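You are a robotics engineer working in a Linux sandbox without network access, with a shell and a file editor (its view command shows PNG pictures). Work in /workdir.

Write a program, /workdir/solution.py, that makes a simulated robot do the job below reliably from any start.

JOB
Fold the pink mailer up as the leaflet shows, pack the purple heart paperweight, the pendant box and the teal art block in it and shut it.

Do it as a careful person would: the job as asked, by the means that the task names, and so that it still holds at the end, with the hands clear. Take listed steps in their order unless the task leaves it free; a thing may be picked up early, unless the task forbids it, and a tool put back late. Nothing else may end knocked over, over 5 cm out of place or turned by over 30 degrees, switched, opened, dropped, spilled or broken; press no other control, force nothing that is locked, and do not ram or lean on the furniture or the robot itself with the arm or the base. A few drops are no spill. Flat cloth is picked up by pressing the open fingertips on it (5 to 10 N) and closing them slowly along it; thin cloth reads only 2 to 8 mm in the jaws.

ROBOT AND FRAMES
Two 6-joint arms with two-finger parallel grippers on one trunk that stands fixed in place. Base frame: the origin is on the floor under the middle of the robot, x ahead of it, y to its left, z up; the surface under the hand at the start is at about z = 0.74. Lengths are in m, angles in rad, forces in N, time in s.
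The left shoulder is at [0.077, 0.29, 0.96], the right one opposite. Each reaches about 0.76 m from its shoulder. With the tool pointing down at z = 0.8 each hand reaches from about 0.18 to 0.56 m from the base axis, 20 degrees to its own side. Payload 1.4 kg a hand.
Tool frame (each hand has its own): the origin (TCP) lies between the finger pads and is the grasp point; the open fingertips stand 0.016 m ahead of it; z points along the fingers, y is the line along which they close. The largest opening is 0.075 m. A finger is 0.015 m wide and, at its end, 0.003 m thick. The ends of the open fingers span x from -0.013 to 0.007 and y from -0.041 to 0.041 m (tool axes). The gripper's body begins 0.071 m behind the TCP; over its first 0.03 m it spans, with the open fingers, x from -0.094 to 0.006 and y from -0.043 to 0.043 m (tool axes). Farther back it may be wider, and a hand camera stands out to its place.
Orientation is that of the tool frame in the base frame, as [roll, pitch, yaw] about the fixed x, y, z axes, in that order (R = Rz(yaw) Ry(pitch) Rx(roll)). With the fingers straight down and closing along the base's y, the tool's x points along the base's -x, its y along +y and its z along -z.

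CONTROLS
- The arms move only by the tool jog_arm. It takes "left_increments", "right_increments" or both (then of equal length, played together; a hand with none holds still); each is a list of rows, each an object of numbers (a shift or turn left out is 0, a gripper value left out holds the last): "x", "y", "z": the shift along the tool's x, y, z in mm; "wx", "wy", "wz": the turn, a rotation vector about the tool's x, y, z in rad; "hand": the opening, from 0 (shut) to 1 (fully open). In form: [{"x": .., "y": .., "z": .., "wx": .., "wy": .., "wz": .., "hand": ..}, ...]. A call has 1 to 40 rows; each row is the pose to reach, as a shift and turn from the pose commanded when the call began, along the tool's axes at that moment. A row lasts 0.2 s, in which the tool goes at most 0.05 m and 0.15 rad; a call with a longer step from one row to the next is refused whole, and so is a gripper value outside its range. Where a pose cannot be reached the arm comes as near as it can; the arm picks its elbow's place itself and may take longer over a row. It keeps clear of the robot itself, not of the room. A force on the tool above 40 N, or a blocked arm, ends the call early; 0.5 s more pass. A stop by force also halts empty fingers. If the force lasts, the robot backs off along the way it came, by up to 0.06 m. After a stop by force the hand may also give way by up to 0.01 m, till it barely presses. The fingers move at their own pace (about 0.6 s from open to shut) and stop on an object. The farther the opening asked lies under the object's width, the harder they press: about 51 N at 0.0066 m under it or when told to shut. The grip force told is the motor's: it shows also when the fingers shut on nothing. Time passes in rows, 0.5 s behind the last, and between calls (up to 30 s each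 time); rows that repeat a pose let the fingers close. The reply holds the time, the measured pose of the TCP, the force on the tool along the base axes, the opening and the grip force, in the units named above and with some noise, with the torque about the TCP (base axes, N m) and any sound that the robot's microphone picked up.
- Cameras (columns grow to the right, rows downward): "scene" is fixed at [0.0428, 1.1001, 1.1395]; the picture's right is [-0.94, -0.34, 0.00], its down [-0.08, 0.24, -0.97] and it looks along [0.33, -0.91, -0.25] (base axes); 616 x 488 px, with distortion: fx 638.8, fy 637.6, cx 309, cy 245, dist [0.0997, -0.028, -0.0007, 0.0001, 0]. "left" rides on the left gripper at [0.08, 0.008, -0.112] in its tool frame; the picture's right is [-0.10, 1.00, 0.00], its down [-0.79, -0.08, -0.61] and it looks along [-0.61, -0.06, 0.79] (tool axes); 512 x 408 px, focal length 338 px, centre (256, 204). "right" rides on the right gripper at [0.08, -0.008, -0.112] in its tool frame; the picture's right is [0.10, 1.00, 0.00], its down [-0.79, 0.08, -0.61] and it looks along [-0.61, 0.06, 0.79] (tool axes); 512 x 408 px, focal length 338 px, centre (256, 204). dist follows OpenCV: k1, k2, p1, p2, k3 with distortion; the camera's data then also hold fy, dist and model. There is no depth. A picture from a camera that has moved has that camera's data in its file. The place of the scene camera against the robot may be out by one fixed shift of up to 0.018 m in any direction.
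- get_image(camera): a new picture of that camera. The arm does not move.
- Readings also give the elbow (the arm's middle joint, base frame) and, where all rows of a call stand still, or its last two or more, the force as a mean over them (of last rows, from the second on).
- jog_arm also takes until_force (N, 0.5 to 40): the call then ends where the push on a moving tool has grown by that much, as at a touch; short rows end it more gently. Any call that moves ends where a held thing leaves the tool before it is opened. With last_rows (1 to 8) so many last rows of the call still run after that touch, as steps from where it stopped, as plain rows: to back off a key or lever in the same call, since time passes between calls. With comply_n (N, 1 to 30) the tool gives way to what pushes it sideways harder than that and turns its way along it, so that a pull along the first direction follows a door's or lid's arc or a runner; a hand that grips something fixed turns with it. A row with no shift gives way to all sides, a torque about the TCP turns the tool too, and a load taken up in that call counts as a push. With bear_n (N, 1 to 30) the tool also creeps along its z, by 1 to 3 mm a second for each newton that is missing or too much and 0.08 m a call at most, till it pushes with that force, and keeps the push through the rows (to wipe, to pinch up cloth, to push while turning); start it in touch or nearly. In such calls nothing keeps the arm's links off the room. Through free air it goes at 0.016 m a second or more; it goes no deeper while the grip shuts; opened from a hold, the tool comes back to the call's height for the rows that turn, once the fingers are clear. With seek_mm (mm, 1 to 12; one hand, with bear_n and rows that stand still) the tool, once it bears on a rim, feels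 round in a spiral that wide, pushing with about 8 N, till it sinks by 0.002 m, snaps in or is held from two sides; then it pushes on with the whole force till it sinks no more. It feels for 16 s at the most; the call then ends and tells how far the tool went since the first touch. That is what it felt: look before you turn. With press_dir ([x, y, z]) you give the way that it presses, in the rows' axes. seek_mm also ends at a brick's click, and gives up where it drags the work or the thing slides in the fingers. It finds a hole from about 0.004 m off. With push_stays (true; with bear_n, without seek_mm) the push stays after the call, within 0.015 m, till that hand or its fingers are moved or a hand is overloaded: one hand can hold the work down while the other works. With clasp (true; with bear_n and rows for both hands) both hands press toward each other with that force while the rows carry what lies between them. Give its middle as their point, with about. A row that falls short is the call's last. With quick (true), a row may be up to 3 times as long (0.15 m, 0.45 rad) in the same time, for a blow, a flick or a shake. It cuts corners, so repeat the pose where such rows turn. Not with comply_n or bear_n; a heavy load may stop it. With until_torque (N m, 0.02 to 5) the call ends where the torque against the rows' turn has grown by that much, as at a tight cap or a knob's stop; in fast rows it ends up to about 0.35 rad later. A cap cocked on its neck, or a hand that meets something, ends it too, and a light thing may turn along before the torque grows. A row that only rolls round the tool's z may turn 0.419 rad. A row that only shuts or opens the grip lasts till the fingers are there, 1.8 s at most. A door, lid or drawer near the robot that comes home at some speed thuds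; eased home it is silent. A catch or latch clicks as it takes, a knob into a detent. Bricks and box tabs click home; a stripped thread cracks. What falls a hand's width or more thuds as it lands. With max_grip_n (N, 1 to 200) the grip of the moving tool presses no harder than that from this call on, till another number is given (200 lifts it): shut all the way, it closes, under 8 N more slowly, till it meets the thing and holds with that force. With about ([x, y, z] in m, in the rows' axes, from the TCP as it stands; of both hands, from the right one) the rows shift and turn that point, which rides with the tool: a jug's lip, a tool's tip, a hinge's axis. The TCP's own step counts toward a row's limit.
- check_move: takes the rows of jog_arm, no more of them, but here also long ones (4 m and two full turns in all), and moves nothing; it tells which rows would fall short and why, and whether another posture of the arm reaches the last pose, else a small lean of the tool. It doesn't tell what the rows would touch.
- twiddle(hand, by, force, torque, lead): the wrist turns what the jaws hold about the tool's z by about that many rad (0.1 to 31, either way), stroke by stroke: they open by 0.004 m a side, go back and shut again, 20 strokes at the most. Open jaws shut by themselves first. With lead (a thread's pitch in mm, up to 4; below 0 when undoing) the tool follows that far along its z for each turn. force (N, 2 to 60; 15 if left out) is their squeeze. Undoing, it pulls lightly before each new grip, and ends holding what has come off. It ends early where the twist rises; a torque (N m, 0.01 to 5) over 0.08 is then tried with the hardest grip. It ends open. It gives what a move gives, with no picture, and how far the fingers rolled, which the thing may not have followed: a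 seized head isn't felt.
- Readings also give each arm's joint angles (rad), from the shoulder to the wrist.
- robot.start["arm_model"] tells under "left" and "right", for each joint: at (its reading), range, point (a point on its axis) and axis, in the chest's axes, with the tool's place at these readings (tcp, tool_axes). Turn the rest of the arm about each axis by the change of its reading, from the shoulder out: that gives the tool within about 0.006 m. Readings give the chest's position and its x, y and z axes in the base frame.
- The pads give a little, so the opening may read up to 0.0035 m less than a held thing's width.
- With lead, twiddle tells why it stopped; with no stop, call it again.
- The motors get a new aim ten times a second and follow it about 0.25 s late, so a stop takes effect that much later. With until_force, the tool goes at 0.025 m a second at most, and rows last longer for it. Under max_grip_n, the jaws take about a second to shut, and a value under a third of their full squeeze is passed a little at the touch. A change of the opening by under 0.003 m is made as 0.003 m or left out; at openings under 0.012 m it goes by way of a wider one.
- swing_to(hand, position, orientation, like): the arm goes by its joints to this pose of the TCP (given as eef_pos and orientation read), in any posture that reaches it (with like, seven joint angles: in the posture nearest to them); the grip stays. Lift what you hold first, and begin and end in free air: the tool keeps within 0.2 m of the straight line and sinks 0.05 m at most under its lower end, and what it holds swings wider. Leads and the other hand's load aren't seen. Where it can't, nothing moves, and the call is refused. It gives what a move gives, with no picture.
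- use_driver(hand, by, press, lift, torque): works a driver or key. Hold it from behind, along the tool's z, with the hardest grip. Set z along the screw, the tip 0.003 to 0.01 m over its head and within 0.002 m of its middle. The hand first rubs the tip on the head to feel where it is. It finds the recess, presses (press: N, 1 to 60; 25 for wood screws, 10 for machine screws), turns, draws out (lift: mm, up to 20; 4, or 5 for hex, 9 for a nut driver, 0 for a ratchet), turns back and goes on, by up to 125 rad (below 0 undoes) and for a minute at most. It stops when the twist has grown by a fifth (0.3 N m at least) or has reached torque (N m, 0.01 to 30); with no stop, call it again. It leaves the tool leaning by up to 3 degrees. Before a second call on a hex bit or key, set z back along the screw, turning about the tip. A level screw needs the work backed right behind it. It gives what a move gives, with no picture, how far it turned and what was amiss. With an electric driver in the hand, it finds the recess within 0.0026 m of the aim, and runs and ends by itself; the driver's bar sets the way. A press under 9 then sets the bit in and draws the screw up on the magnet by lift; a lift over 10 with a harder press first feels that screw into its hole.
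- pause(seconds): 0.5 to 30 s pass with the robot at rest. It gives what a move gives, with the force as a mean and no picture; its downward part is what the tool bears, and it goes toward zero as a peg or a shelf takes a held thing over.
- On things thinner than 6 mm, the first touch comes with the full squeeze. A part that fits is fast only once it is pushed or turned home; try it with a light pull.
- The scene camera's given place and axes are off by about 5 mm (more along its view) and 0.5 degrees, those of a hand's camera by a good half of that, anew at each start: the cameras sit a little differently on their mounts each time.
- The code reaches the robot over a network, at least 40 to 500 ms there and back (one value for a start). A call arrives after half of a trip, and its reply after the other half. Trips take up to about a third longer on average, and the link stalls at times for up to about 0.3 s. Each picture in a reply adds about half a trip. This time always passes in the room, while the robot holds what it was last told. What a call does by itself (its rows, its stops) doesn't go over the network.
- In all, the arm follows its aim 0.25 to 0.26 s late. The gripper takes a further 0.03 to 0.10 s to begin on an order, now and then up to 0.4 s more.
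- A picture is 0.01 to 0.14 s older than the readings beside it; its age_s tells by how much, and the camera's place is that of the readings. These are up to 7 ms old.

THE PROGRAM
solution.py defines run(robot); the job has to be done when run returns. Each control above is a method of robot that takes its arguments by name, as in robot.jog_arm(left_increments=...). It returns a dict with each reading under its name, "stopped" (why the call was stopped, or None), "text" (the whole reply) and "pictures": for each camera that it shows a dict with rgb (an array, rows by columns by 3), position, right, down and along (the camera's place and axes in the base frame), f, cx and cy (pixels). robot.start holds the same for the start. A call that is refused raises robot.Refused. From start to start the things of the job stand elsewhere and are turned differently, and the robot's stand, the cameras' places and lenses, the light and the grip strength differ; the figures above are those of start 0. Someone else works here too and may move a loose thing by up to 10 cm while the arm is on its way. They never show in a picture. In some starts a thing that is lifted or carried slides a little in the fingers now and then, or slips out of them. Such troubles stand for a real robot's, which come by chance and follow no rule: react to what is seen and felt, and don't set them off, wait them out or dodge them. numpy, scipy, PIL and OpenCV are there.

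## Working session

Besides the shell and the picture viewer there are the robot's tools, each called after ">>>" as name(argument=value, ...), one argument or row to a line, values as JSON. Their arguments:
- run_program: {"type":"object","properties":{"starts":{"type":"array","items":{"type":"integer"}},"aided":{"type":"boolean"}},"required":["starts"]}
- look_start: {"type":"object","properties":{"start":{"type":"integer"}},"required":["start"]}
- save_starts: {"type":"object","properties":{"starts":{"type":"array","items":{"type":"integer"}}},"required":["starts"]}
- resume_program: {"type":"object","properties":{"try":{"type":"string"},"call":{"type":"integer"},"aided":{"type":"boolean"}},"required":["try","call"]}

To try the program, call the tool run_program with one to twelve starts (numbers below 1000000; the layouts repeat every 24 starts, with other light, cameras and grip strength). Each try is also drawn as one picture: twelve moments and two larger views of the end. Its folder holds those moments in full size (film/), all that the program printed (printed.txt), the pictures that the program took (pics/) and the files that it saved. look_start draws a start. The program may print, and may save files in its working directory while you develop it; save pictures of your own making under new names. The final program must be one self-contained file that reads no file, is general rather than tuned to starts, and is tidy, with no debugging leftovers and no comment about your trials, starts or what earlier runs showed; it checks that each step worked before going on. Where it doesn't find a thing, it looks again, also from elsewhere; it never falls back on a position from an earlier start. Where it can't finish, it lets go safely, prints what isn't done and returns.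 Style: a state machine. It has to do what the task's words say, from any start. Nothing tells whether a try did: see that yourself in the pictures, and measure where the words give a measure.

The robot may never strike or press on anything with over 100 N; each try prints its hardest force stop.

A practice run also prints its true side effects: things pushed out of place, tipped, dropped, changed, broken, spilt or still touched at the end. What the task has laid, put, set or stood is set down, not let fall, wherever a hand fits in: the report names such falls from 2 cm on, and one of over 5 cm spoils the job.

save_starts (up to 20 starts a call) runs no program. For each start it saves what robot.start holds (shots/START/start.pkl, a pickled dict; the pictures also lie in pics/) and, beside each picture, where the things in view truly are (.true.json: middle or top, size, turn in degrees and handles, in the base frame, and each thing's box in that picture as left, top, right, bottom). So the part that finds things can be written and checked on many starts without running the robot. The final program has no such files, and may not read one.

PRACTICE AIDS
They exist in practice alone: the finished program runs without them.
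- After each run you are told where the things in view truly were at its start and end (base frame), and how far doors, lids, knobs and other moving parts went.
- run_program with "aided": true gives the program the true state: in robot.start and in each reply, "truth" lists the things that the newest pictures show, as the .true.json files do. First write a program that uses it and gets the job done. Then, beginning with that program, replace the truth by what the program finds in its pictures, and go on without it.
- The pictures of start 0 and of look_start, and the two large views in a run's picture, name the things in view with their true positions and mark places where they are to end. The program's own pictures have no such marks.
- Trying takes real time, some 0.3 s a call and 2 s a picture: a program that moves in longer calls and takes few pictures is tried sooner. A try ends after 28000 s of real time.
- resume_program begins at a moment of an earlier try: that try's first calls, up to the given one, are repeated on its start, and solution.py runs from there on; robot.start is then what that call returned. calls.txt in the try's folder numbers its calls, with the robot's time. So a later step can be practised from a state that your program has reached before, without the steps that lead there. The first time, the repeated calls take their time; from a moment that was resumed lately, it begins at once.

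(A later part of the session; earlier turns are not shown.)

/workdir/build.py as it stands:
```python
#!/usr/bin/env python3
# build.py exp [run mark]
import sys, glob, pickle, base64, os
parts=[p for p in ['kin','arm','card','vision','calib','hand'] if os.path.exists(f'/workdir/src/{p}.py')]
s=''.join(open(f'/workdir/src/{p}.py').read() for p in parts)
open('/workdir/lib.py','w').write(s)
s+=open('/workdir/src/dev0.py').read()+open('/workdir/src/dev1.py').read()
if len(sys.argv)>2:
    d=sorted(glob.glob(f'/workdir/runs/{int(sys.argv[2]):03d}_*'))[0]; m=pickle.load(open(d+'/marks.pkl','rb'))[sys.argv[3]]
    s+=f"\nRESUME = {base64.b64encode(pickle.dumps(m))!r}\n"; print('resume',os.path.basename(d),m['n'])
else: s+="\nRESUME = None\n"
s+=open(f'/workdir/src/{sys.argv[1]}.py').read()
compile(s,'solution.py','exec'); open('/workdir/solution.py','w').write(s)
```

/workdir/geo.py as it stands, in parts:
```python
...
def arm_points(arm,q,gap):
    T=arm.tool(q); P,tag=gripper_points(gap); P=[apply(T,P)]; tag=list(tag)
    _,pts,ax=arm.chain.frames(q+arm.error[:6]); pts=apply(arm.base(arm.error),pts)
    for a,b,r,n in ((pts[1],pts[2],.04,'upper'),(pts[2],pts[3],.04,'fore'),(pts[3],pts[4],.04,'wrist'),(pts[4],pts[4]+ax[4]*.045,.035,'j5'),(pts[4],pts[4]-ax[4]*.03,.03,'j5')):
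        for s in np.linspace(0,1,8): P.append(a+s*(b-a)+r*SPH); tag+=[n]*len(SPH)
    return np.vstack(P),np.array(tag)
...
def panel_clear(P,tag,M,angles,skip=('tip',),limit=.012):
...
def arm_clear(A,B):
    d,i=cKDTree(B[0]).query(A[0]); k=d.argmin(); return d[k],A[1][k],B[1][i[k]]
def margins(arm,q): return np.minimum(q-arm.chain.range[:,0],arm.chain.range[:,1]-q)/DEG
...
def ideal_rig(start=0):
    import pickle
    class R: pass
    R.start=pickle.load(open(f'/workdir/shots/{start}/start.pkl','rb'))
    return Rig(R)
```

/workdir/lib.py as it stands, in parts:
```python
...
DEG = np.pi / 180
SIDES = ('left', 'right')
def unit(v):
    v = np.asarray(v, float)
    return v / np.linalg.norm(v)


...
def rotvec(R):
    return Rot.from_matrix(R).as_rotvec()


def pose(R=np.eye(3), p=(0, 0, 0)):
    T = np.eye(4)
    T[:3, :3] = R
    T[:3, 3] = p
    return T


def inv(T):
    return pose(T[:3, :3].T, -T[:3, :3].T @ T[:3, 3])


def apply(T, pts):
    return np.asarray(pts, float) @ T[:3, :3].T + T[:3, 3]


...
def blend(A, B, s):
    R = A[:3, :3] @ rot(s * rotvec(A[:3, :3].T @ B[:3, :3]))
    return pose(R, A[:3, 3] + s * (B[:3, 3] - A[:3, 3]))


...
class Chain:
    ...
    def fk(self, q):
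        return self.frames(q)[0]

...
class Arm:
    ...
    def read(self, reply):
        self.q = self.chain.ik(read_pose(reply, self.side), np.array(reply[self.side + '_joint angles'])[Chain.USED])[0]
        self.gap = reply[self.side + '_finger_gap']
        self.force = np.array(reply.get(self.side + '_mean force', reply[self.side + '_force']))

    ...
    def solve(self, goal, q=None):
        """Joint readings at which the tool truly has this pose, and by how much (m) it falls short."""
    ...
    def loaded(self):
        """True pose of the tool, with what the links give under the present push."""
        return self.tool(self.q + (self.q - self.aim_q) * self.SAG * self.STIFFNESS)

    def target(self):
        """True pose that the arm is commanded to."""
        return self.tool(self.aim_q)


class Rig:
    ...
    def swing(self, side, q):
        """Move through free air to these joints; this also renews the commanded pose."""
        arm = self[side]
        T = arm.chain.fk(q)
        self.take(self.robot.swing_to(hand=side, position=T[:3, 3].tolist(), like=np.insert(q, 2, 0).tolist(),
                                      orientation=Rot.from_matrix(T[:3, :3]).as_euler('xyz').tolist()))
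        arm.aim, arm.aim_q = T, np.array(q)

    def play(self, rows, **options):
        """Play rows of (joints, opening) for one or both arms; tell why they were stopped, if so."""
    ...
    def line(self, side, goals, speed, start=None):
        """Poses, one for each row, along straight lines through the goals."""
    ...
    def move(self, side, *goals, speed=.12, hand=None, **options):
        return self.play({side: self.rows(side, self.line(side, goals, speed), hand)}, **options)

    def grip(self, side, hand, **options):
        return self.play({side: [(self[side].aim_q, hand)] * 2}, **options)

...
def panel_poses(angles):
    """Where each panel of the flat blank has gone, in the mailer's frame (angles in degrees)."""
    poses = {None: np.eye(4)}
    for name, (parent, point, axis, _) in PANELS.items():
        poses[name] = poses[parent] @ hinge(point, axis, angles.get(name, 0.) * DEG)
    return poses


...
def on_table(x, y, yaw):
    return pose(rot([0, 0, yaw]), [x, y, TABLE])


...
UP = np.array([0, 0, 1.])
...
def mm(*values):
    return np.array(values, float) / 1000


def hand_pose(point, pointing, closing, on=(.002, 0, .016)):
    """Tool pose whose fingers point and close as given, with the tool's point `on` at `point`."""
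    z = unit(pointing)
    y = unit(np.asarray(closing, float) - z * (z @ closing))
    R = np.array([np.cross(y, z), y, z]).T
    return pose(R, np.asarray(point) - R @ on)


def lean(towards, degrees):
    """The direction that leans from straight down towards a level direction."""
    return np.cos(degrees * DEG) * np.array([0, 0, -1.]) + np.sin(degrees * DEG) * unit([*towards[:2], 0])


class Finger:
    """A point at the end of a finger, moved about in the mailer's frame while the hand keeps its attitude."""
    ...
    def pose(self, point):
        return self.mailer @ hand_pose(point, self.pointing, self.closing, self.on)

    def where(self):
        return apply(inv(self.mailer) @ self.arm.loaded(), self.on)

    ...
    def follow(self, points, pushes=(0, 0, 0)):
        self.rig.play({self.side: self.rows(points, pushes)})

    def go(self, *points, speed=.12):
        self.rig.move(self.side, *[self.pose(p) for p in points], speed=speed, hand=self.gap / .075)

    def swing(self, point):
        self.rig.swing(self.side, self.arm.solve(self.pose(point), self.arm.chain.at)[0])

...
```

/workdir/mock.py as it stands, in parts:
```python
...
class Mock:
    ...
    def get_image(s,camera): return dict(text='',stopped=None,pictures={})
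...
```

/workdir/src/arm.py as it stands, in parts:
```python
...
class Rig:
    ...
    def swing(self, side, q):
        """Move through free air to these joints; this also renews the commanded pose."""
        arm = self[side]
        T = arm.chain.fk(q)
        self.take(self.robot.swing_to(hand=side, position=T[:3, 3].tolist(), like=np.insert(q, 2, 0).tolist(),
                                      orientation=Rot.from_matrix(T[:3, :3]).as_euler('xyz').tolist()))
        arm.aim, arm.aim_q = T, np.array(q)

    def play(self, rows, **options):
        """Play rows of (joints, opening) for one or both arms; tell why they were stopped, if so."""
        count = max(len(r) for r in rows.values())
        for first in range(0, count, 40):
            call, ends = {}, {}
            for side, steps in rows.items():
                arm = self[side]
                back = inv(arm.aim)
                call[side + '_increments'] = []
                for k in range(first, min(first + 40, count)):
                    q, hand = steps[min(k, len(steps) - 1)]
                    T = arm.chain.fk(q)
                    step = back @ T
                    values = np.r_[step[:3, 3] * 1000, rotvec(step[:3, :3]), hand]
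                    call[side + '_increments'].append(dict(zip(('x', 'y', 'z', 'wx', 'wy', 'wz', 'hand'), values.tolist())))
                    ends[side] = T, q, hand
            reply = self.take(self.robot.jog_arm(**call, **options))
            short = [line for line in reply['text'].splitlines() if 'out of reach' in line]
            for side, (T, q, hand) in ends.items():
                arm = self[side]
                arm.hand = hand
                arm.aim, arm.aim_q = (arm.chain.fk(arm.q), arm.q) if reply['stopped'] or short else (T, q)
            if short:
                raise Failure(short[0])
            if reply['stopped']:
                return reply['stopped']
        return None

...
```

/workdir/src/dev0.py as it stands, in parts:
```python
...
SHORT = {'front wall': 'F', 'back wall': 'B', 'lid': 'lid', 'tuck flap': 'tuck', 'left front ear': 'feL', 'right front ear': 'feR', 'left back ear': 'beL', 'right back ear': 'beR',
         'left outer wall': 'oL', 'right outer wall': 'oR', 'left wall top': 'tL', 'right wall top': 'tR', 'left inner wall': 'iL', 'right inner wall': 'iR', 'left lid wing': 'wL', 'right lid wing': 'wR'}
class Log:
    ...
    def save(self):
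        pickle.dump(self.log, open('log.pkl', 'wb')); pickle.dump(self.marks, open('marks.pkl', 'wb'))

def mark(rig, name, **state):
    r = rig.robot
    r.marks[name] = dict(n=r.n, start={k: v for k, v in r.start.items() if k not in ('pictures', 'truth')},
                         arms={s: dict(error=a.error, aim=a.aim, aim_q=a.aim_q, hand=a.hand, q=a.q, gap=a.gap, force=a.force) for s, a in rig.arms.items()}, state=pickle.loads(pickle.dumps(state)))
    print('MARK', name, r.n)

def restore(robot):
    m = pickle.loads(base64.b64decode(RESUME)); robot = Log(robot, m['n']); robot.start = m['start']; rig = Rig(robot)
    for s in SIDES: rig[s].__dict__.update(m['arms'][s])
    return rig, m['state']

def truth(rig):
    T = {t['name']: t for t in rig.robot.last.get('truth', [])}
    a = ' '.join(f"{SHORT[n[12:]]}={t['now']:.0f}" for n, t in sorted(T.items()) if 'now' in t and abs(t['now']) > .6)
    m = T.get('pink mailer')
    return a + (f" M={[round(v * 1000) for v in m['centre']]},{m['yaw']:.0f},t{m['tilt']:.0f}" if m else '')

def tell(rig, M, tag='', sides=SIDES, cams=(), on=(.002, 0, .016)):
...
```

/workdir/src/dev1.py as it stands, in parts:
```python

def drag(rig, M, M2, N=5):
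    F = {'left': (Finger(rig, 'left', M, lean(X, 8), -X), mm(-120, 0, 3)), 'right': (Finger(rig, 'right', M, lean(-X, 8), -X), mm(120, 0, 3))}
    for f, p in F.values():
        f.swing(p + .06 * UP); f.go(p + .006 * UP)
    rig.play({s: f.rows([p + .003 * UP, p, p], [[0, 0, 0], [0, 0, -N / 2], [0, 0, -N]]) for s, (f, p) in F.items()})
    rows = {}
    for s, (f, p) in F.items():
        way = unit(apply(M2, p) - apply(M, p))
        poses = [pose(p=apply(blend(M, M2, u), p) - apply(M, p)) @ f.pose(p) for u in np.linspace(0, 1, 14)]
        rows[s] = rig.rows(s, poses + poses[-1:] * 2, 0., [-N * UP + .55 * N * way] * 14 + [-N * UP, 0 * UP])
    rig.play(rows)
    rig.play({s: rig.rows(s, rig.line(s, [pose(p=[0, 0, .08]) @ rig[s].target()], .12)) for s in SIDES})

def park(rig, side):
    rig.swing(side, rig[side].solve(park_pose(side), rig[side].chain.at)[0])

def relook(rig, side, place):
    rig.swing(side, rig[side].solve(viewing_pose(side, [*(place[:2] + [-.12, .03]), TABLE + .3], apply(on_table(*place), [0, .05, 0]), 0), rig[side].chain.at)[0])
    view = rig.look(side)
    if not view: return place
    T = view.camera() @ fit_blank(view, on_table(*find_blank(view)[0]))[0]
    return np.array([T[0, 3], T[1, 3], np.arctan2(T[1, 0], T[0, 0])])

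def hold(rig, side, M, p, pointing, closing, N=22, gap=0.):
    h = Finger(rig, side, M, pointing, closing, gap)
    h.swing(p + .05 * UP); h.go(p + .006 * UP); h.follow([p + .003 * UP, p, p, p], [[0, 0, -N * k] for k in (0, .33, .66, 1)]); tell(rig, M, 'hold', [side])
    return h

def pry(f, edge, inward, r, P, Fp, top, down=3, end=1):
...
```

```bash
cd /workdir && cat > tmp/t2.py <<'E'
from geo import *
np.set_printoptions(precision=0,suppress=True,linewidth=200)
rig=ideal_rig(); L,R=rig['left'],rig['right']
print(L.chain.point*1e3)
for place in ((.40,-.04,-10),(.40,0,-5),(.40,-.04,-20)):
  for beta in (20,35):
    M=on_table(place[0],place[1],place[2]*DEG); print(place,beta)
    qh,s=R.solve(M@hand_pose(mm(40,-35,3),lean(Y,45),Y),R.chain.at); H=arm_points(R,qh,0); print(' hold',s.round(3),margins(R,qh))
    q,s=L.solve(M@hand_pose(mm(0,262,0),lean(-Y,6),Y),L.chain.at); print(' pry',s.round(3),margins(L,q))
    for th,la,tu in ((0,0,40),(45,10,-10),(90,10,-20),(122,10,-25)):
        A=dict(back=th,lid=la,tuck=tu); P=panel_poses(A)['tuck']
        T=M@P@hand_pose(mm(0,247,1.5),[np.sin(beta*DEG),-np.cos(beta*DEG),0],-UP); q,s=L.solve(T,q); B=arm_points(L,q,.003); d=arm_clear(B,H)
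        print('  ',th,round(s,3),margins(L,q),panel_clear(*B,M,A,('tip','finger')),round(d[0]*1e3),str(d[1]),str(d[2]),'hold:',panel_clear(*H,M,A,limit=.005))
E
./py tmp/t2.py
```

```text
[[  60.  300.  919.]
 [  77.  290.  960.]
 [ 133.  259. 1216.]
 [ 349.  135. 1257.]
 [ 383.  116. 1183.]
 [ 349.  135. 1147.]]
(0.4, -0.04, -10) 20
 hold 0.0 [160.  70.  70.  83.  47.  88.]
 pry 0.0 [157.  68.  82.  43.  82. 117.]
   0 0.0 [142.  74.  68.  73.  36. 118.] [] 273 tip tip hold: []
   45 0.0 [153.  96.  68.  62.  44. 105.] [] 244 tip palm hold: []
   90 0.0 [135.  90.  74.  35.  87.  88.] [] 149 tip palm hold: []
   122 0.027 [117.  58.  28.  10.  62.  76.] [] 8 j5 fore hold: []
(0.4, -0.04, -10) 35
 hold 0.0 [160.  70.  70.  83.  47.  88.]
 pry 0.0 [157.  68.  82.  43.  82. 117.]
   0 0.0 [142.  79.  47.  65.  38. 101.] [] 273 tip tip hold: []
   45 0.0 [154. 100.  47.  85.  49.  92.] [] 243 tip palm hold: []
   90 0.0 [131. 102.  78.  57.  77.  86.] [] 148 tip palm hold: []
   122 0.0 [113.  63.  40.  19.  52.  78.] [] 1 j5 fore hold: []
(0.4, 0, -5) 20
 hold 0.0 [156.  66.  78.  79.  47.  88.]
 pry 0.0 [151.  73.  80.  48.  82. 116.]
   0 0.0 [135.  77.  61.  73.  36. 114.] [] 273 tip tip hold: []
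   45 0.0 [146. 101.  60.  62.  43. 107.] [] 244 tip palm hold: []
   90 0.0 [139.  97.  84.  38.  86.  87.] [] 149 tip palm hold: []
   122 0.067 [120.  45.   0.   0.  62.  74.] [] 4 palm fore hold: []
(0.4, 0, -5) 35
 hold 0.0 [156.  66.  78.  79.  47.  88.]
 pry 0.0 [151.  73.  80.  48.  82. 116.]
   0 0.0 [134.  82.  41.  65.  36. 104.] [] 273 tip tip hold: []
   45 0.0 [147.  94.  41.  85.  48.  94.] [] 243 tip palm hold: []
   90 0.0 [134.  98.  70.  58.  77.  85.] [] 148 tip palm hold: []
   122 0.0 [116.  71.  54.  24.  51.  76.] [] 2 j5 fore hold: []
(0.4, -0.04, -20) 20
 hold 0.0 [160.  74.  58.  79.  51.  77.]
 pry 0.0 [159.  56.  60.  31.  82. 109.]
   0 0.0 [145.  61.  79.  49.  35. 106.] [] 273 tip tip hold: []
   45 0.0 [154.  83.  85.  45.  41. 118.] [] 244 tip palm hold: []
   90 0.0 [136.  87.  70.  34.  85.  98.] [] 149 tip palm hold: []
   122 0.016 [116.  60.  32.  11.  63.  86.] [] 20 j5 fore hold: []
(0.4, -0.04, -20) 35
 hold 0.0 [160.  74.  58.  79.  51.  77.]
 pry 0.0 [159.  56.  60.  31.  82. 109.]
   0 0.0 [143.  71.  68.  87.  34. 112.] [] 273 tip tip hold: []
   45 0.0 [153.  96.  64.  78.  43. 103.] [] 243 tip palm hold: []
   90 0.0 [133. 101.  79.  58.  85.  96.] [] 148 tip palm hold: []
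   122 0.0 [113.  74.  59.  34.  54.  89.] [] 9 j5 fore hold: []
```

```bash
cd /workdir && ./py - <<'E'
s=open('/workdir/src/dev1.py').read()
a=s.index('def drag'); b=s.index('def park')
s=s[:a]+'''def drag(rig, M, M2, pl, pr, N=5):
    F = {s: (Finger(rig, s, M, M[:3, :3].T @ lean([.6, -g, 0], 12), M[:3, :3].T @ Y), p) for s, g, p in (('left', 1, pl), ('right', -1, pr))}
    for f, p in F.values():
        f.swing(p + .06 * UP); f.go(p + .006 * UP)
    rig.play({s: f.rows([p + .003 * UP, p, p], [[0, 0, 0], [0, 0, -N / 2], [0, 0, -N]]) for s, (f, p) in F.items()})
    rows, push, end = {}, {}, {}
    for s, (f, p) in F.items():
        way = unit(apply(M2, p) - apply(M, p)); push[s] = -N * UP + .55 * N * way
        poses = [pose(p=apply(blend(M, M2, u), p) - apply(M, p)) @ f.pose(p) for u in np.linspace(0, 1, 14)]
        rows[s] = rig.rows(s, poses, 0., push[s]); end[s] = poses[-1]
    rig.play(rows)
    for k in range(3):
        for s, (f, p) in F.items():
            miss = (apply(end[s], f.on) - apply(rig[s].loaded(), f.on)) * [1, 1, 0]; push[s] = push[s] + 250 * miss
            print('  drag', s, miss * 1e3, push[s])
        rig.play({s: rig.rows(s, [end[s]] * 2, 0., push[s]) for s in SIDES})
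    rig.play({s: rig.rows(s, [end[s]] * 2 + rig.line(s, [pose(p=[0, 0, .08]) @ end[s]], .12, end[s])) for s in SIDES})

'''+s[b:]
open('/workdir/src/dev1.py','w').write(s)
E
cat > src/e7.py <<'E'

def on_tuck(M, th, la, tu, depth=18, beta=30, off=0.):
    return M @ panel_poses(dict(back=th, lid=la, tuck=tu))['tuck'] @ hand_pose(mm(0, 262 - depth, 1.5 + off), [np.sin(beta * DEG), -np.cos(beta * DEG), 0], -UP, (.003, 0, .016))

def run(robot):
    rig, st = restore(robot); place = st['place']
    try:
        goal = np.array([.405, -.04, -15 * DEG])
        drag(rig, on_table(*place), on_table(*goal), mm(-50, 130, 3), mm(50, -85, 3))
        park(rig, 'right')
        place = relook(rig, 'left', goal); print('dragged', place * [1e3, 1e3, 1 / DEG], truth(rig)); park(rig, 'left'); mark(rig, 'std', place=place)
        M = on_table(*place)
        hold(rig, 'right', M, mm(20, -35, 3), lean(Y, 42), Y, 18); mark(rig, 'hold', place=place)
        f = Finger(rig, 'left', M, lean(-Y, 6), Y, .045, (.0035, .0225, .016))
        f.swing(mm(0, 266, 60))
        pry(f, mm(0, 262), -Y, .053, 6, 1, 30, end=.6)
        f.go(f.where() + mm(0, 20, 0), mm(0, 290, 40)); tell(rig, M, 'released', ['left'], ['left'], on=f.on)
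        mark(rig, 'pried', place=place)
        P = panel_poses(dict(tuck=40))['tuck']; way = apply(P, [[0, 1, 0], [0, 0, 0]]); pointing = P[:3, :3] @ [.5, -.866, 0]
        f = Finger(rig, 'left', M, pointing, P[:3, :3] @ -UP, .03, (.003, .015, .016))
        f.go(mm(0, 280, 20), mm(0, 270, 3)); f.go(mm(0, 255, 3), mm(0, 245, 8), speed=.04); tell(rig, M, 'under', ['left'], ['left'], on=f.on)
        rig.move('left', on_tuck(M, 0, 5, 35), speed=.03, hand=.12); rig.grip('left', 0., max_grip_n=15); tell(rig, M, 'pinched', ['left'], ['left'])
        mark(rig, 'pinched', place=place)
        last = np.array([0, 5, 35.])
        for A in ((20, 12, 15), (45, 15, -5), (70, 15, -20), (95, 15, -28), (122, 15, -30), (122, -10, -15), (95, 0, 0)):
            rig.play({'left': rig.rows('left', [on_tuck(M, *(last + (A - last) * u)) for u in np.linspace(0, 1, 7)[1:]])}); last = np.array(A)
            tell(rig, M, str(A), ['left'], ['scene'])
        rig.grip('left', .3); rig.move('left', rig['left'].target() @ pose(p=[0, 0, -.04])); tell(rig, M, 'free', ['left'], ['scene', 'left'])
        mark(rig, 'back', place=place)
    finally:
        rig.robot.save()
E
./py build.py e7 21 std && ./py mock.py
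```

```text
resume 021_start0 47
  drag left [ 13.6 -13.7   0. ] [ 1.5 -1.4 -5. ]
  drag right [-12.6  -2.6   0. ] [-0.8  0.8 -5. ]
  drag left [-8.2  2.5  0. ] [-0.6 -0.8 -5. ]
  drag right [5.5 1.8 0. ] [ 0.5  1.3 -5. ]
  drag left [ 3.6 -1.9  0. ] [ 0.3 -1.3 -5. ]
  drag right [-2.5 -0.7  0. ] [-0.1  1.1 -5. ]
   ! joint left [133.  63.  40.   0.  81.  71.]
dragged [405. -40. -15.] 
MARK std 60
63 hold  r:[ 18.7 -69.1 -34.6] d[-0. -0.  0.] P[-0.  0. -0.] g0.0 
MARK hold 63
67 preload  l:[ -0.4 241.6  -8.8] d[0. 0. 0.] P[-0. -0. -0.] g45.0 
69 lifted  l:[ -0.4 242.3  19.5] d[-0. -0.  0.] P[0. 0. 0.] g45.0 
71 released  l:[ -0. 290.  40.] d[-0. -0.  0.] P[0. 0. 0.] g45.0 
MARK pried 71
74 under  l:[ -0. 245.   8.] d[-0. -0.  0.] P[-0.  0.  0.] g30.0 
77 pinched  l:[  0.9 235.7  33.3] d[-0. -0.  0.] P[-0.  0.  0.] g0.0 
MARK pinched 77
79 (20, 12, 15)  l:[  0.9 214.5 100.1] d[-0. -0.  0.] P[-0.  0.  0.] g0.0 
81 (45, 15, -5)  l:[  0.9 162.6 157.8] d[-0. -0. -0.] P[-0.  0.  0.] g0.0 
83 (70, 15, -20)  l:[  0.9  95.2 187.3] d[-0.  0. -0.] P[-0.  0.  0.] g0.0 
85 (95, 15, -28)  l:[  0.9  17.6 188. ] d[-0.  0. -0.] P[-0.  0.  0.] g0.0 
   ! arms 2 j5 fore
87 (122, 15, -30)  l:[  0.9 -62.2 152.6] d[-0.  0.  0.] P[-0. -0.  0.] g0.0 
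89 (122, -10, -15)  l:[  0.9 -20.7 178.2] d[-0.  0. -0.] P[-0. -0.  0.] g0.0 
91 (95, 0, 0)  l:[  0.9  34.7 193.8] d[-0.  0. -0.] P[-0. -0.  0.] g0.0 
95 free  l:[-19.1  31.7 228.3] d[-0.  0. -0.] P[-0. -0.  0.] g22.5 
MARK back 95
```

```bash
cd /workdir && sed -i 's/(95, 15, -28), (122, 15, -30), (122, -10, -15)/(95, 10, -28), (122, 0, -30), (122, -15, -15)/' src/e7.py && ./py build.py e7 21 std && ./py mock.py | grep -E '!|Err|Fail'
```

```text
resume 021_start0 47
   ! joint left [133.  63.  40.   0.  81.  71.]
```

>>> resume_program(
  try="021_start0",
  call=47,
  aided=true,
)

```text
start 0: the program crashed; ended at 69 s after 8 calls; force stops 0; side effects: mailer right front ear is still touched; mailer lid is still touched; picture: runs/022_start0/film.png
truly, at the start (base frame, m): pink mailer middle [0.405, -0.06, 0.741], turned -68.0 degrees; purple heart paperweight middle [0.484, 0.293, 0.748], turned 101.0 degrees; pink mailer inside top [0.408, -0.058, 0.743], turned -68.0 degrees; pendant box middle [0.691, 0.121, 0.748], turned 87.0 degrees; teal art block middle [0.436, -0.408, 0.748], turned 35.0 degrees; pink mailer front wall middle [0.33, -0.089, 0.741], turned to 0.0 degrees (shut 90.0, open 0.0); pink mailer right front ear middle [0.371, -0.189, 0.741], turned to -0.0 degrees (shut 90.0, open 0.0); pink mailer left inner wall middle [0.337, 0.109, 0.741], turned to -0.0 degrees (shut 90.0, open 0.0); pink mailer left wall top middle [0.349, 0.08, 0.741], turned to -0.0 degrees (shut 90.0, open 0.0); pink mailer left outer wall middle [0.361, 0.05, 0.741], turned to -0.0 degrees (shut 90.0, open 0.0); pink mailer left front ear middle [0.291, 0.011, 0.741], turned to -0.0 degrees (shut 90.0, open 0.0); pink mailer right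 outer wall middle [0.448, -0.169, 0.741], turned to -0.0 degrees (shut 90.0, open 0.0); pink mailer right wall top middle [0.46, -0.199, 0.741], turned to -0.0 degrees (shut 90.0, open 0.0); pink mailer left back ear middle [0.438, 0.069, 0.741], turned to 0.0 degrees (shut 90.0, open 0.0); pink mailer right inner wall middle [0.472, -0.228, 0.741], turned to -0.0 degrees (shut 90.0, open 0.0); pink mailer back wall middle [0.479, -0.03, 0.741], turned to -0.0 degrees (shut 90.0, open 0.0)
truly, at the end (base frame, m): pink mailer middle [0.382, -0.04, 0.742], turned -20.0 degrees; purple heart paperweight middle [0.484, 0.293, 0.748], turned 101.0 degrees; pink mailer inside top [0.383, -0.036, 0.743], turned -20.0 degrees; pendant box middle [0.691, 0.121, 0.748], turned 87.0 degrees; teal art block middle [0.436, -0.408, 0.748], turned 35.0 degrees; pink mailer right front ear middle [0.456, -0.151, 0.742], turned to -0.0 degrees (shut 90.0, open 0.0); pink mailer left lid wing middle [0.344, 0.144, 0.742], turned to 0.3 degrees (shut 90.0, open 0.0); pink mailer lid middle [0.436, 0.11, 0.741], turned to 0.1 degrees (shut 90.0, open 0.0); pink mailer right outer wall middle [0.492, -0.08, 0.742], turned to 0.1 degrees (shut 90.0, open 0.0); pink mailer back wall middle [0.409, 0.036, 0.742], turned to -0.1 degrees (shut 90.0, open 0.0); pink mailer left back ear middle [0.308, 0.071, 0.742], turned to 0.3 degrees (shut 90.0, open 0.0); pink mailer right wall top middle [0.523, -0.091, 0.742], turned to 0.2 degrees (shut 90.0, open 0.0); pink mailer front wall middle [0.354, -0.115, 0.742], turned to 0.0 degrees (shut 90.0, open 0.0); pink mailer right inner wall middle [0.552, -0.102, 0.742], turned to -0.0 degrees (shut 90.0, open 0.0); pink mailer tuck flap middle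 [0.462, 0.181, 0.742], turned to 0.3 degrees (shut 90.0, open 0.0); pink mailer right back ear middle [0.51, -0.002, 0.742], turned to 0.2 degrees (shut 90.0, open 0.0)
truly, parts that move: pink mailer front wall turns from 90 (shut) to 0 (open) degrees: 0 at the start, 0 to 0.2 on the way, 0 at the end; pink mailer right front ear turns from 90 (shut) to 0 (open) degrees: -0 at the start, -0 to 0.1 on the way, -0 at the end; pink mailer left inner wall turns from 90 (shut) to 0 (open) degrees: -0 at the start, -0 to -0 on the way, -0 at the end; pink mailer left wall top turns from 90 (shut) to 0 (open) degrees: -0 at the start, -0 to 0.6 on the way, 0.6 at the end; pink mailer left outer wall turns from 90 (shut) to 0 (open) degrees: -0 at the start, -0.2 to -0 on the way, 0 at the end; pink mailer left front ear turns from 90 (shut) to 0 (open) degrees: -0 at the start, -0 to -0 on the way, 0 at the end; pink mailer right outer wall turns from 90 (shut) to 0 (open) degrees: -0 at the start, -0 to 0.1 on the way, 0.1 at the end; pink mailer right wall top turns from 90 (shut) to 0 (open) degrees: -0 at the start, -0 to 0.2 on the way, 0.2 at the end
  drag left [-11.5   7.1  -0. ] [-4.8  3.8 -5. ]
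  drag right [12.9  6.2 -0. ] [ 5.5  3.  -5. ]
  drag left [-1.2  0.9 -0. ] [-5.1  4.  -5. ]
  drag right [-29.5  -9.7  -0. ] [-1.8  0.6 -5. ]
Traceback (most recent call last):
  File "solution.py", line 709, in run
    drag(rig, on_table(*place), on_table(*goal), mm(-50, 130, 3), mm(50, -85, 3))
    ~~~~^^^^^^^^^^^^^^^^^^^^^^^^^^^^^^^^^^^^^^^^^^^^^^^^^^^^^^^^^^^^^^^^^^^^^^^^^
  File "solution.py", line 670, in drag
    rig.play({s: rig.rows(s, [end[s]] * 2, 0., push[s]) for s in SIDES})
    ~~~~~~~~^^^^^^^^^^^^^^^^^^^^^^^^^^^^^^^^^^^^^^^^^^^^^^^^^^^^^^^^^^^^
  File "solution.py", line 232, in play
    reply = self.take(self.robot.jog_arm(**call, **options))
                      ~~~~~~~~~~~~~~~~~~^^^^^^^^^^^^^^^^^^^
  File "solution.py", line 620, in call
    r = getattr(self.r, name)(**k); self.log.append((name, k, r)); self.last = r; r['n'] = self.n
Refused: row 1 steps farther than a row can; nothing moved
```

```bash
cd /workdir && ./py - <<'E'
s=open('/workdir/src/arm.py').read()
old=s[s.index("        count = max(len(r) for r in rows.values())\n"):s.index("                arm = self[side]\n                back")]
new='''        rows = self.shortened(rows)
        for first in range(0, len(next(iter(rows.values()))), 40):
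            call, ends = {}, {}
            for side, steps in rows.items():
'''
s=s.replace(old,new)
s=s.replace('''                for k in range(first, min(first + 40, count)):
                    q, hand = steps[min(k, len(steps) - 1)]
''','''                for q, hand in steps[first:first + 40]:
''')
s=s.replace('''    def play(self, rows, **options):''','''    def shortened(self, rows):
        """The same rows, equal in number for both arms, with the long ones cut up."""
        result, last = {side: [] for side in rows}, {side: self[side].aim_q for side in rows}
        for k in range(max(len(steps) for steps in rows.values())):
            goals = {side: steps[min(k, len(steps) - 1)] for side, steps in rows.items()}
            moves = [inv(self[side].chain.fk(last[side])) @ self[side].chain.fk(q) for side, (q, _) in goals.items()]
            parts = 1 + int(max(max(np.linalg.norm(T[:3, 3]) / .042, np.linalg.norm(rotvec(T[:3, :3])) / .135) for T in moves))
            for side, (q, hand) in goals.items():
                result[side] += [(last[side] + (q - last[side]) * (n + 1) / parts, hand) for n in range(parts)]
                last[side] = q
        return result

    def play(self, rows, **options):''')
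open('/workdir/src/arm.py','w').write(s)
s=open('/workdir/src/dev1.py').read()
s=s.replace("pl, pr, N=5","pl, pr, N=9").replace("push[s] = -N * UP + .55 * N * way","push[s] = -N * UP + .65 * N * way")
s=s.replace("push[s] = push[s] + 250 * miss\n","side = push[s] * [1, 1, 0] + 150 * miss; push[s] = -N * UP + side * min(1, .8 * N / np.linalg.norm(side))\n").replace("for k in range(3):\n        for s","for k in range(2):\n        for s")
open('/workdir/src/dev1.py','w').write(s)
E
./py build.py e7 21 std && ./py mock.py | grep -E '!|Err|Fail'
```

```text
resume 021_start0 47
   ! joint left [133.  63.  40.   0.  81.  71.]
```

>>> resume_program(
  try="021_start0",
  call=47,
  aided=true,
)

```text
start 0: the program ran to its end; ended at 120 s after 48 calls; force stops 1, the hardest at 40 N; side effects: mailer is still touched; picture: runs/023_start0/film.png
truly, at the start (base frame, m): pink mailer middle [0.405, -0.06, 0.741], turned -68.0 degrees; purple heart paperweight middle [0.484, 0.293, 0.748], turned 101.0 degrees; pink mailer inside top [0.408, -0.058, 0.743], turned -68.0 degrees; pendant box middle [0.691, 0.121, 0.748], turned 87.0 degrees; teal art block middle [0.436, -0.408, 0.748], turned 35.0 degrees; pink mailer front wall middle [0.33, -0.089, 0.741], turned to 0.0 degrees (shut 90.0, open 0.0); pink mailer right front ear middle [0.371, -0.189, 0.741], turned to -0.0 degrees (shut 90.0, open 0.0); pink mailer left inner wall middle [0.337, 0.109, 0.741], turned to -0.0 degrees (shut 90.0, open 0.0); pink mailer left wall top middle [0.349, 0.08, 0.741], turned to -0.0 degrees (shut 90.0, open 0.0); pink mailer left outer wall middle [0.361, 0.05, 0.741], turned to -0.0 degrees (shut 90.0, open 0.0); pink mailer left front ear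 middle [0.291, 0.011, 0.741], turned to -0.0 degrees (shut 90.0, open 0.0); pink mailer right outer wall middle [0.448, -0.169, 0.741], turned to -0.0 degrees (shut 90.0, open 0.0); pink mailer right wall top middle [0.46, -0.199, 0.741], turned to -0.0 degrees (shut 90.0, open 0.0); pink mailer left back ear middle [0.438, 0.069, 0.741], turned to 0.0 degrees (shut 90.0, open 0.0); pink mailer right inner wall middle [0.472, -0.228, 0.741], turned to -0.0 degrees (shut 90.0, open 0.0); pink mailer back wall middle [0.479, -0.03, 0.741], turned to -0.0 degrees (shut 90.0, open 0.0)
truly, at the end (base frame, m): pink mailer middle [0.39, -0.039, 0.741], turned -18.0 degrees; purple heart paperweight middle [0.484, 0.293, 0.748], turned 101.0 degrees; pink mailer inside top [0.391, -0.035, 0.743], turned -18.0 degrees; pendant box middle [0.691, 0.121, 0.748], turned 87.0 degrees; teal art block middle [0.436, -0.408, 0.748], turned 35.0 degrees; pink mailer front wall middle [0.366, -0.115, 0.742], turned to 0.1 degrees (shut 90.0, open 0.0); pink mailer right front ear middle [0.468, -0.147, 0.742], turned to 0.3 degrees (shut 90.0, open 0.0); pink mailer right outer wall middle [0.502, -0.075, 0.742], turned to 0.1 degrees (shut 90.0, open 0.0); pink mailer back wall middle [0.415, 0.038, 0.742], turned to -0.0 degrees (shut 90.0, open 0.0); pink mailer left front ear middle [0.264, -0.081, 0.742], turned to 0.0 degrees (shut 90.0, open 0.0); pink mailer right wall top middle [0.533, -0.084, 0.742], turned to 0.2 degrees (shut 90.0, open 0.0); pink mailer left outer wall middle [0.278, -0.003, 0.741], turned to -0.0 degrees (shut 90.0, open 0.0); pink mailer right back ear middle [0.516, 0.004, 0.742], turned to 0.3 degrees (shut 90.0, open 0.0); pink mailer right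 inner wall middle [0.563, -0.094, 0.742], turned to -0.0 degrees (shut 90.0, open 0.0); pink mailer left wall top middle [0.247, 0.007, 0.742], turned to 0.6 degrees (shut 90.0, open 0.0); pink mailer left back ear middle [0.312, 0.069, 0.742], turned to 0.2 degrees (shut 90.0, open 0.0)
truly, parts that move: pink mailer front wall turns from 90 (shut) to 0 (open) degrees: 0 at the start, 0 to 0.2 on the way, 0.1 at the end; pink mailer right front ear turns from 90 (shut) to 0 (open) degrees: -0 at the start, -0 to 0.3 on the way, 0.3 at the end; pink mailer left inner wall turns from 90 (shut) to 0 (open) degrees: -0 at the start, -0 to -0 on the way, -0 at the end; pink mailer left wall top turns from 90 (shut) to 0 (open) degrees: -0 at the start, -0 to 0.6 on the way, 0.6 at the end; pink mailer left outer wall turns from 90 (shut) to 0 (open) degrees: -0 at the start, -0.2 to -0 on the way, -0 at the end; pink mailer left front ear turns from 90 (shut) to 0 (open) degrees: -0 at the start, -0 to -0 on the way, 0 at the end; pink mailer right outer wall turns from 90 (shut) to 0 (open) degrees: -0 at the start, -0 to 0.1 on the way, 0.1 at the end; pink mailer right wall top turns from 90 (shut) to 0 (open) degrees: -0 at the start, -0 to 0.2 on the way, 0.2 at the end
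  drag left [-6.2  3.6  0. ] [-5.   4.8 -9. ]
  drag right [ 5.6  2.1 -0. ] [ 5.8  3.5 -9. ]
  drag left [-2.8  1.7  0. ] [-5.3  4.9 -9. ]
  drag right [-1.8 -2.1 -0. ] [ 5.5  3.2 -9. ]
dragged [402.  -42.3 -18.1]  M=[390, -40, 742],-18,t0
MARK std 60
63 hold  r:[ 17.7 -34.1   5.7] d[-0.8 35.9 39.9] P[  0.5  -0.6 -16.6] g0.0  M=[390, -40, 741],-18,t0
MARK hold 63
67 preload  l:[  0.5 262.7   1.5] d[ 0.8 21.   1.3] P[-0.1 -5.6 -2.9] g46.0  M=[390, -39, 741],-18,t0
69 lifted  l:[ -0.  258.9  23.5] d[ 0.2 16.5 -4.5] P[ 0.3 -3.8  1.9] g45.8 B=4 lid=4 M=[390, -39, 741],-18,t0
71 released  l:[ -1.5 290.1  36.6] d[-1.3  0.1 -3.3] P[0.4 0.4 2.9] g45.4  M=[390, -39, 741],-18,t0
MARK pried 71
   STOP 73 stopped in row 3 (left hand): the force on the tool passed its limit at 40 N (the readings are from after the stop); the commanded pose is now the measured one
74 under  l:[  2.5 265.8   4.7] d[0. 0. 0.] P[0. 0. 0.] g30.4  M=[390, -39, 742],-18,t0
77 pinched  l:[ -0.6 235.1  31.2] d[-1.5 -0.6 -2.1] P[-0.2  1.   0.9] g0.0  M=[390, -39, 742],-18,t0
MARK pinched 77
79 (20, 12, 15)  l:[ -0.1 213.6  98.8] d[-1.  -0.9 -1.4] P[-0.3  1.   1. ] g0.0  M=[390, -39, 742],-18,t0
81 (45, 15, -5)  l:[  0.7 162.1 155.3] d[-0.1 -0.6 -2.4] P[-0.8  1.3  1.7] g0.0  M=[390, -39, 742],-18,t0
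83 (70, 15, -20)  l:[  1.2  93.3 186.6] d[ 0.3 -1.9 -0.7] P[-0.7  0.9  1.2] g0.0  M=[390, -39, 741],-18,t0
85 (95, 10, -28)  l:[  0.1  27.7 190.9] d[-0.8 -1.3  0.9] P[ 0.4  0.1 -0.7] g0.0  M=[390, -39, 741],-18,t0
87 (122, 0, -30)  l:[ -0.1 -33.9 171.4] d[-0.9 -0.9  0.8] P[ 0.3  0.2 -0.3] g0.0  M=[390, -39, 741],-18,t0
89 (122, -15, -15)  l:[ -0.4  -9.2 179. ] d[-1.3  0.3 -2.4] P[-0.3 -0.1  1.2] g0.0  M=[390, -39, 741],-18,t0
91 (95, 0, 0)  l:[  0.4  32.6 191.3] d[-0.5 -2.1 -2.5] P[-0.2  0.4  1.1] g0.0  M=[390, -39, 741],-18,t0
95 free  l:[-18.7  30.4 226.2] d[ 0.5 -1.2 -2. ] P[-0.8  0.2  1.9] g22.1  M=[390, -39, 741],-18,t0
MARK back 95
```

```bash
cd /workdir && cat >> src/dev1.py <<'E'

LONG = {v: k for k, v in SHORT.items()}
def angle(rig, name, default=0.):
    for t in rig.robot.last.get('truth', []):
        if t['name'] == 'pink mailer ' + LONG[name]: return t['now']
    print('   (no truth for', name); return default

def catch(f, edge, inward, P, down=3):
    e = np.array([edge[0], edge[1], 0]); out = e - .004 * inward
    f.go(out + .03 * UP, out + .006 * UP)
    f.follow([out + .003 * UP, out, out], [[0, 0, 0], [0, 0, 0], [0, 0, -6]])
    e[2] = f.where()[2]
    f.follow([e - d * inward for d in (.004, .002, 0, 0, 0)], [-down * UP + P * k * inward for k in (0, .3, .6, 1, 1)])
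    tell(f.rig, f.mailer, 'preload', [f.side], on=f.on)
    return f.where()
E
cat > src/e7.py <<'E'

def on_tuck(M, th, la, tu, depth=18, beta=30, off=0.):
    return M @ panel_poses(dict(back=th, lid=la, tuck=tu))['tuck'] @ hand_pose(mm(0, 262 - depth, 1.5 + off), [np.sin(beta * DEG), -np.cos(beta * DEG), 0], -UP, (.003, 0, .016))

def run(robot):
    rig, st = restore(robot); place = st['place']
    try:
        M = on_table(*place)
        f = Finger(rig, 'left', M, lean(-Y, 6), Y, .045, (.0035, .0225, .016))
        f.swing(mm(0, 266, 60)); rig.robot.get_image(camera='left')
        p0 = catch(f, mm(0, 262), -Y, 6)
        for ths, P in (((1, 3, 6, 10), 4), ((14, 18, 22), 3), ((26, 30, 34), 2.5)):
            pts = np.array([apply(panel_poses(dict(back=t, lid=.75 * t, tuck=.2 * t))['tuck'], mm(0, 262, 0)) + p0 - mm(0, 262, 0) for t in ths])
            f.follow(pts, [P * unit(mm(0, 51.5, 0) - p) + UP for p in pts]); tell(rig, M, f'{ths[-1]} {pts[-1] * 1e3}', ['left'], ['left'], on=f.on)
        p = f.where(); f.go(p + mm(0, 60, 0), speed=.05); tell(rig, M, 'released', ['left'], ['left', 'scene'], on=f.on)
        A0 = np.array([angle(rig, 'B', 12), angle(rig, 'lid', 7), angle(rig, 'tuck', 1)])
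        mark(rig, 'pried', place=place, A0=A0)
        edge = apply(panel_poses(dict(zip(('back', 'lid', 'tuck'), A0)))['tuck'], mm(0, 262, 0))
        if edge[2] < .015: return
        P = panel_poses(dict(tuck=40))['tuck']; pointing = P[:3, :3] @ [.5, -.866, 0]
        f = Finger(rig, 'left', M, pointing, P[:3, :3] @ -UP, .04, (.003, .02, .016))
        f.go(edge + mm(0, 30, 10), edge + mm(0, 15, -10)); f.go(edge + mm(0, -18, -10), speed=.04); tell(rig, M, 'under', ['left'], ['left'], on=f.on)
        last = A0 + [8, 5, 10]
        rig.move('left', on_tuck(M, *last), speed=.03, hand=.15); rig.grip('left', 0., max_grip_n=15); tell(rig, M, 'pinched', ['left'], ['left'])
        mark(rig, 'pinched', place=place)
        for A in ((45, 15, -5), (70, 15, -20), (95, 10, -28), (122, 0, -30), (122, -15, -15), (95, 0, 0)):
            rig.play({'left': rig.rows('left', [on_tuck(M, *(last + (A - last) * u)) for u in np.linspace(0, 1, 7)[1:]])}); last = np.array(A)
            tell(rig, M, str(A), ['left'], ['scene'])
        rig.grip('left', .3); rig.move('left', rig['left'].target() @ pose(p=[0, 0, -.04])); tell(rig, M, 'free', ['left'], ['scene', 'left'])
        mark(rig, 'back', place=place)
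    finally:
        rig.robot.save()
E
./py build.py e7 23 hold && ./py mock.py | grep -E '!|Err|Fail'
```

```text
resume 023_start0 63
   ! joint left [147.  65.  40.   2.  80. 108.]
   ! joint left [154.  66.  43.   2.  81. 115.]
```

>>> resume_program(
  try="023_start0",
  call=63,
  aided=true,
)

```text
start 0: the program crashed; ended at 93 s after 9 calls; force stops 0; side effects: mailer is still touched; mailer flap is still touched; picture: runs/024_start0/film.png
truly, at the start (base frame, m): pink mailer middle [0.405, -0.06, 0.741], turned -68.0 degrees; purple heart paperweight middle [0.484, 0.293, 0.748], turned 101.0 degrees; pink mailer inside top [0.408, -0.058, 0.743], turned -68.0 degrees; pendant box middle [0.691, 0.121, 0.748], turned 87.0 degrees; teal art block middle [0.436, -0.408, 0.748], turned 35.0 degrees; pink mailer front wall middle [0.33, -0.089, 0.741], turned to 0.0 degrees (shut 90.0, open 0.0); pink mailer right front ear middle [0.371, -0.189, 0.741], turned to -0.0 degrees (shut 90.0, open 0.0); pink mailer left inner wall middle [0.337, 0.109, 0.741], turned to -0.0 degrees (shut 90.0, open 0.0); pink mailer left wall top middle [0.349, 0.08, 0.741], turned to -0.0 degrees (shut 90.0, open 0.0); pink mailer left outer wall middle [0.361, 0.05, 0.741], turned to -0.0 degrees (shut 90.0, open 0.0); pink mailer left front ear middle [0.291, 0.011, 0.741], turned to -0.0 degrees (shut 90.0, open 0.0); pink mailer right outer wall middle [0.448, -0.169, 0.741], turned to -0.0 degrees (shut 90.0, open 0.0); pink mailer right wall top middle [0.46, -0.199, 0.741], turned to -0.0 degrees (shut 90.0, open 0.0); pink mailer left back ear middle [0.438, 0.069, 0.741], turned to 0.0 degrees (shut 90.0, open 0.0); pink mailer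 right inner wall middle [0.472, -0.228, 0.741], turned to -0.0 degrees (shut 90.0, open 0.0); pink mailer back wall middle [0.479, -0.03, 0.741], turned to -0.0 degrees (shut 90.0, open 0.0)
truly, at the end (base frame, m): pink mailer middle [0.39, -0.039, 0.741], turned -18.0 degrees; purple heart paperweight middle [0.484, 0.293, 0.748], turned 101.0 degrees; pink mailer inside top [0.391, -0.036, 0.743], turned -18.0 degrees; pendant box middle [0.691, 0.121, 0.748], turned 87.0 degrees; teal art block middle [0.436, -0.408, 0.748], turned 35.0 degrees; pink mailer tuck flap middle [0.452, 0.155, 0.841], turned to 4.6 degrees (shut 90.0, open 0.0); pink mailer front wall middle [0.366, -0.116, 0.741], turned to 0.1 degrees (shut 90.0, open 0.0); pink mailer right front ear middle [0.468, -0.148, 0.742], turned to 0.3 degrees (shut 90.0, open 0.0); pink mailer lid middle [0.434, 0.099, 0.794], turned to 14.0 degrees (shut 90.0, open 0.0); pink mailer right outer wall middle [0.502, -0.075, 0.742], turned to 0.1 degrees (shut 90.0, open 0.0); pink mailer back wall middle [0.414, 0.035, 0.753], turned to 22.8 degrees (shut 90.0, open 0.0); pink mailer left front ear middle [0.264, -0.082, 0.742], turned to 0.0 degrees (shut 90.0, open 0.0); pink mailer right wall top middle [0.533, -0.085, 0.742], turned to 0.2 degrees (shut 90.0, open 0.0); pink mailer right lid wing middle [0.528, 0.069, 0.794], turned to 0.3 degrees (shut 90.0, open 0.0); pink mailer left lid wing middle [0.341, 0.129, 0.794], turned to 0.2 degrees (shut 90.0, open 0.0); pink mailer left outer wall middle [0.278, -0.004, 0.741], turned to -0.0 degrees (shut 90.0, open 0.0)
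truly, parts that move: pink mailer front wall turns from 90 (shut) to 0 (open) degrees: 0 at the start, 0 to 0.2 on the way, 0.1 at the end; pink mailer right front ear turns from 90 (shut) to 0 (open) degrees: -0 at the start, -0 to 0.3 on the way, 0.3 at the end; pink mailer left inner wall turns from 90 (shut) to 0 (open) degrees: -0 at the start, -0 to -0 on the way, -0 at the end; pink mailer left wall top turns from 90 (shut) to 0 (open) degrees: -0 at the start, -0 to 0.6 on the way, 0.6 at the end; pink mailer left outer wall turns from 90 (shut) to 0 (open) degrees: -0 at the start, -0.2 to -0 on the way, -0 at the end; pink mailer left front ear turns from 90 (shut) to 0 (open) degrees: -0 at the start, -0 to -0 on the way, 0 at the end; pink mailer right outer wall turns from 90 (shut) to 0 (open) degrees: -0 at the start, -0 to 0.1 on the way, 0.1 at the end; pink mailer right wall top turns from 90 (shut) to 0 (open) degrees: -0 at the start, -0 to 0.2 on the way, 0.2 at the end
68 preload  l:[  0.2 263.2   1.6] d[ 0.6 21.5  1.3] P[-0.  -5.7 -2.5] g46.0  M=[390, -39, 741],-18,t0
70 10 [  0.2 255.2  59.4]  l:[ -0.3 252.7  57. ] d[ 0.2 11.2 -3.5] P[ 0.2 -2.6  1.7] g45.8 B=9 lid=8 tuck=2 M=[390, -39, 741],-18,t0
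72 22 [  0.2 224.2 121.8]  l:[ -0.3 224.  118. ] d[-0.9  8.3 -3.7] P[ 0.5 -1.7  2.5] g45.6 B=23 lid=14 tuck=5 M=[390, -39, 741],-18,t0
Traceback (most recent call last):
  File "solution.py", line 740, in run
    f.follow(pts, [P * unit(mm(0, 51.5, 0) - p) + UP for p in pts]); tell(rig, M, f'{ths[-1]} {pts[-1] * 1e3}', ['left'], ['left'], on=f.on)
    ~~~~~~~~^^^^^^^^^^^^^^^^^^^^^^^^^^^^^^^^^^^^^^^^^^^^^^^^^^^^^^^
  File "solution.py", line 602, in follow
    self.rig.play({self.side: self.rows(points, pushes)})
                              ~~~~~~~~~^^^^^^^^^^^^^^^^
  File "solution.py", line 599, in rows
    return self.rig.rows(self.side, [self.pose(p) for p in points], self.gap / .075, np.asarray(pushes) @ self.mailer[:3, :3].T)
           ~~~~~~~~~~~~~^^^^^^^^^^^^^^^^^^^^^^^^^^^^^^^^^^^^^^^^^^^^^^^^^^^^^^^^^^^^^^^^^^^^^^^^^^^^^^^^^^^^^^^^^^^^^^^^^^^^^^^^
  File "solution.py", line 263, in rows
    raise Failure(f'the {side} hand cannot reach {np.round(T[:3, 3], 3)} (short by {short:.3f})')
<run_path>.Failure: the left hand cannot reach [0.5 0.1 0.9] (short by 0.009)
```

```bash
cd /workdir && sed -i "s/f = Finger(rig, 'left', M, lean(-Y, 6), Y, .045, (.0035, .0225, .016))/f = Finger(rig, 'left', M, [.36, -.105, -1], [0, 1, -.105], .045, (.0035, .0225, .016))/" src/e7.py && ./py build.py e7 23 hold && ./py mock.py | grep -E '!|Err|Fail'
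```

```text
resume 023_start0 63
```

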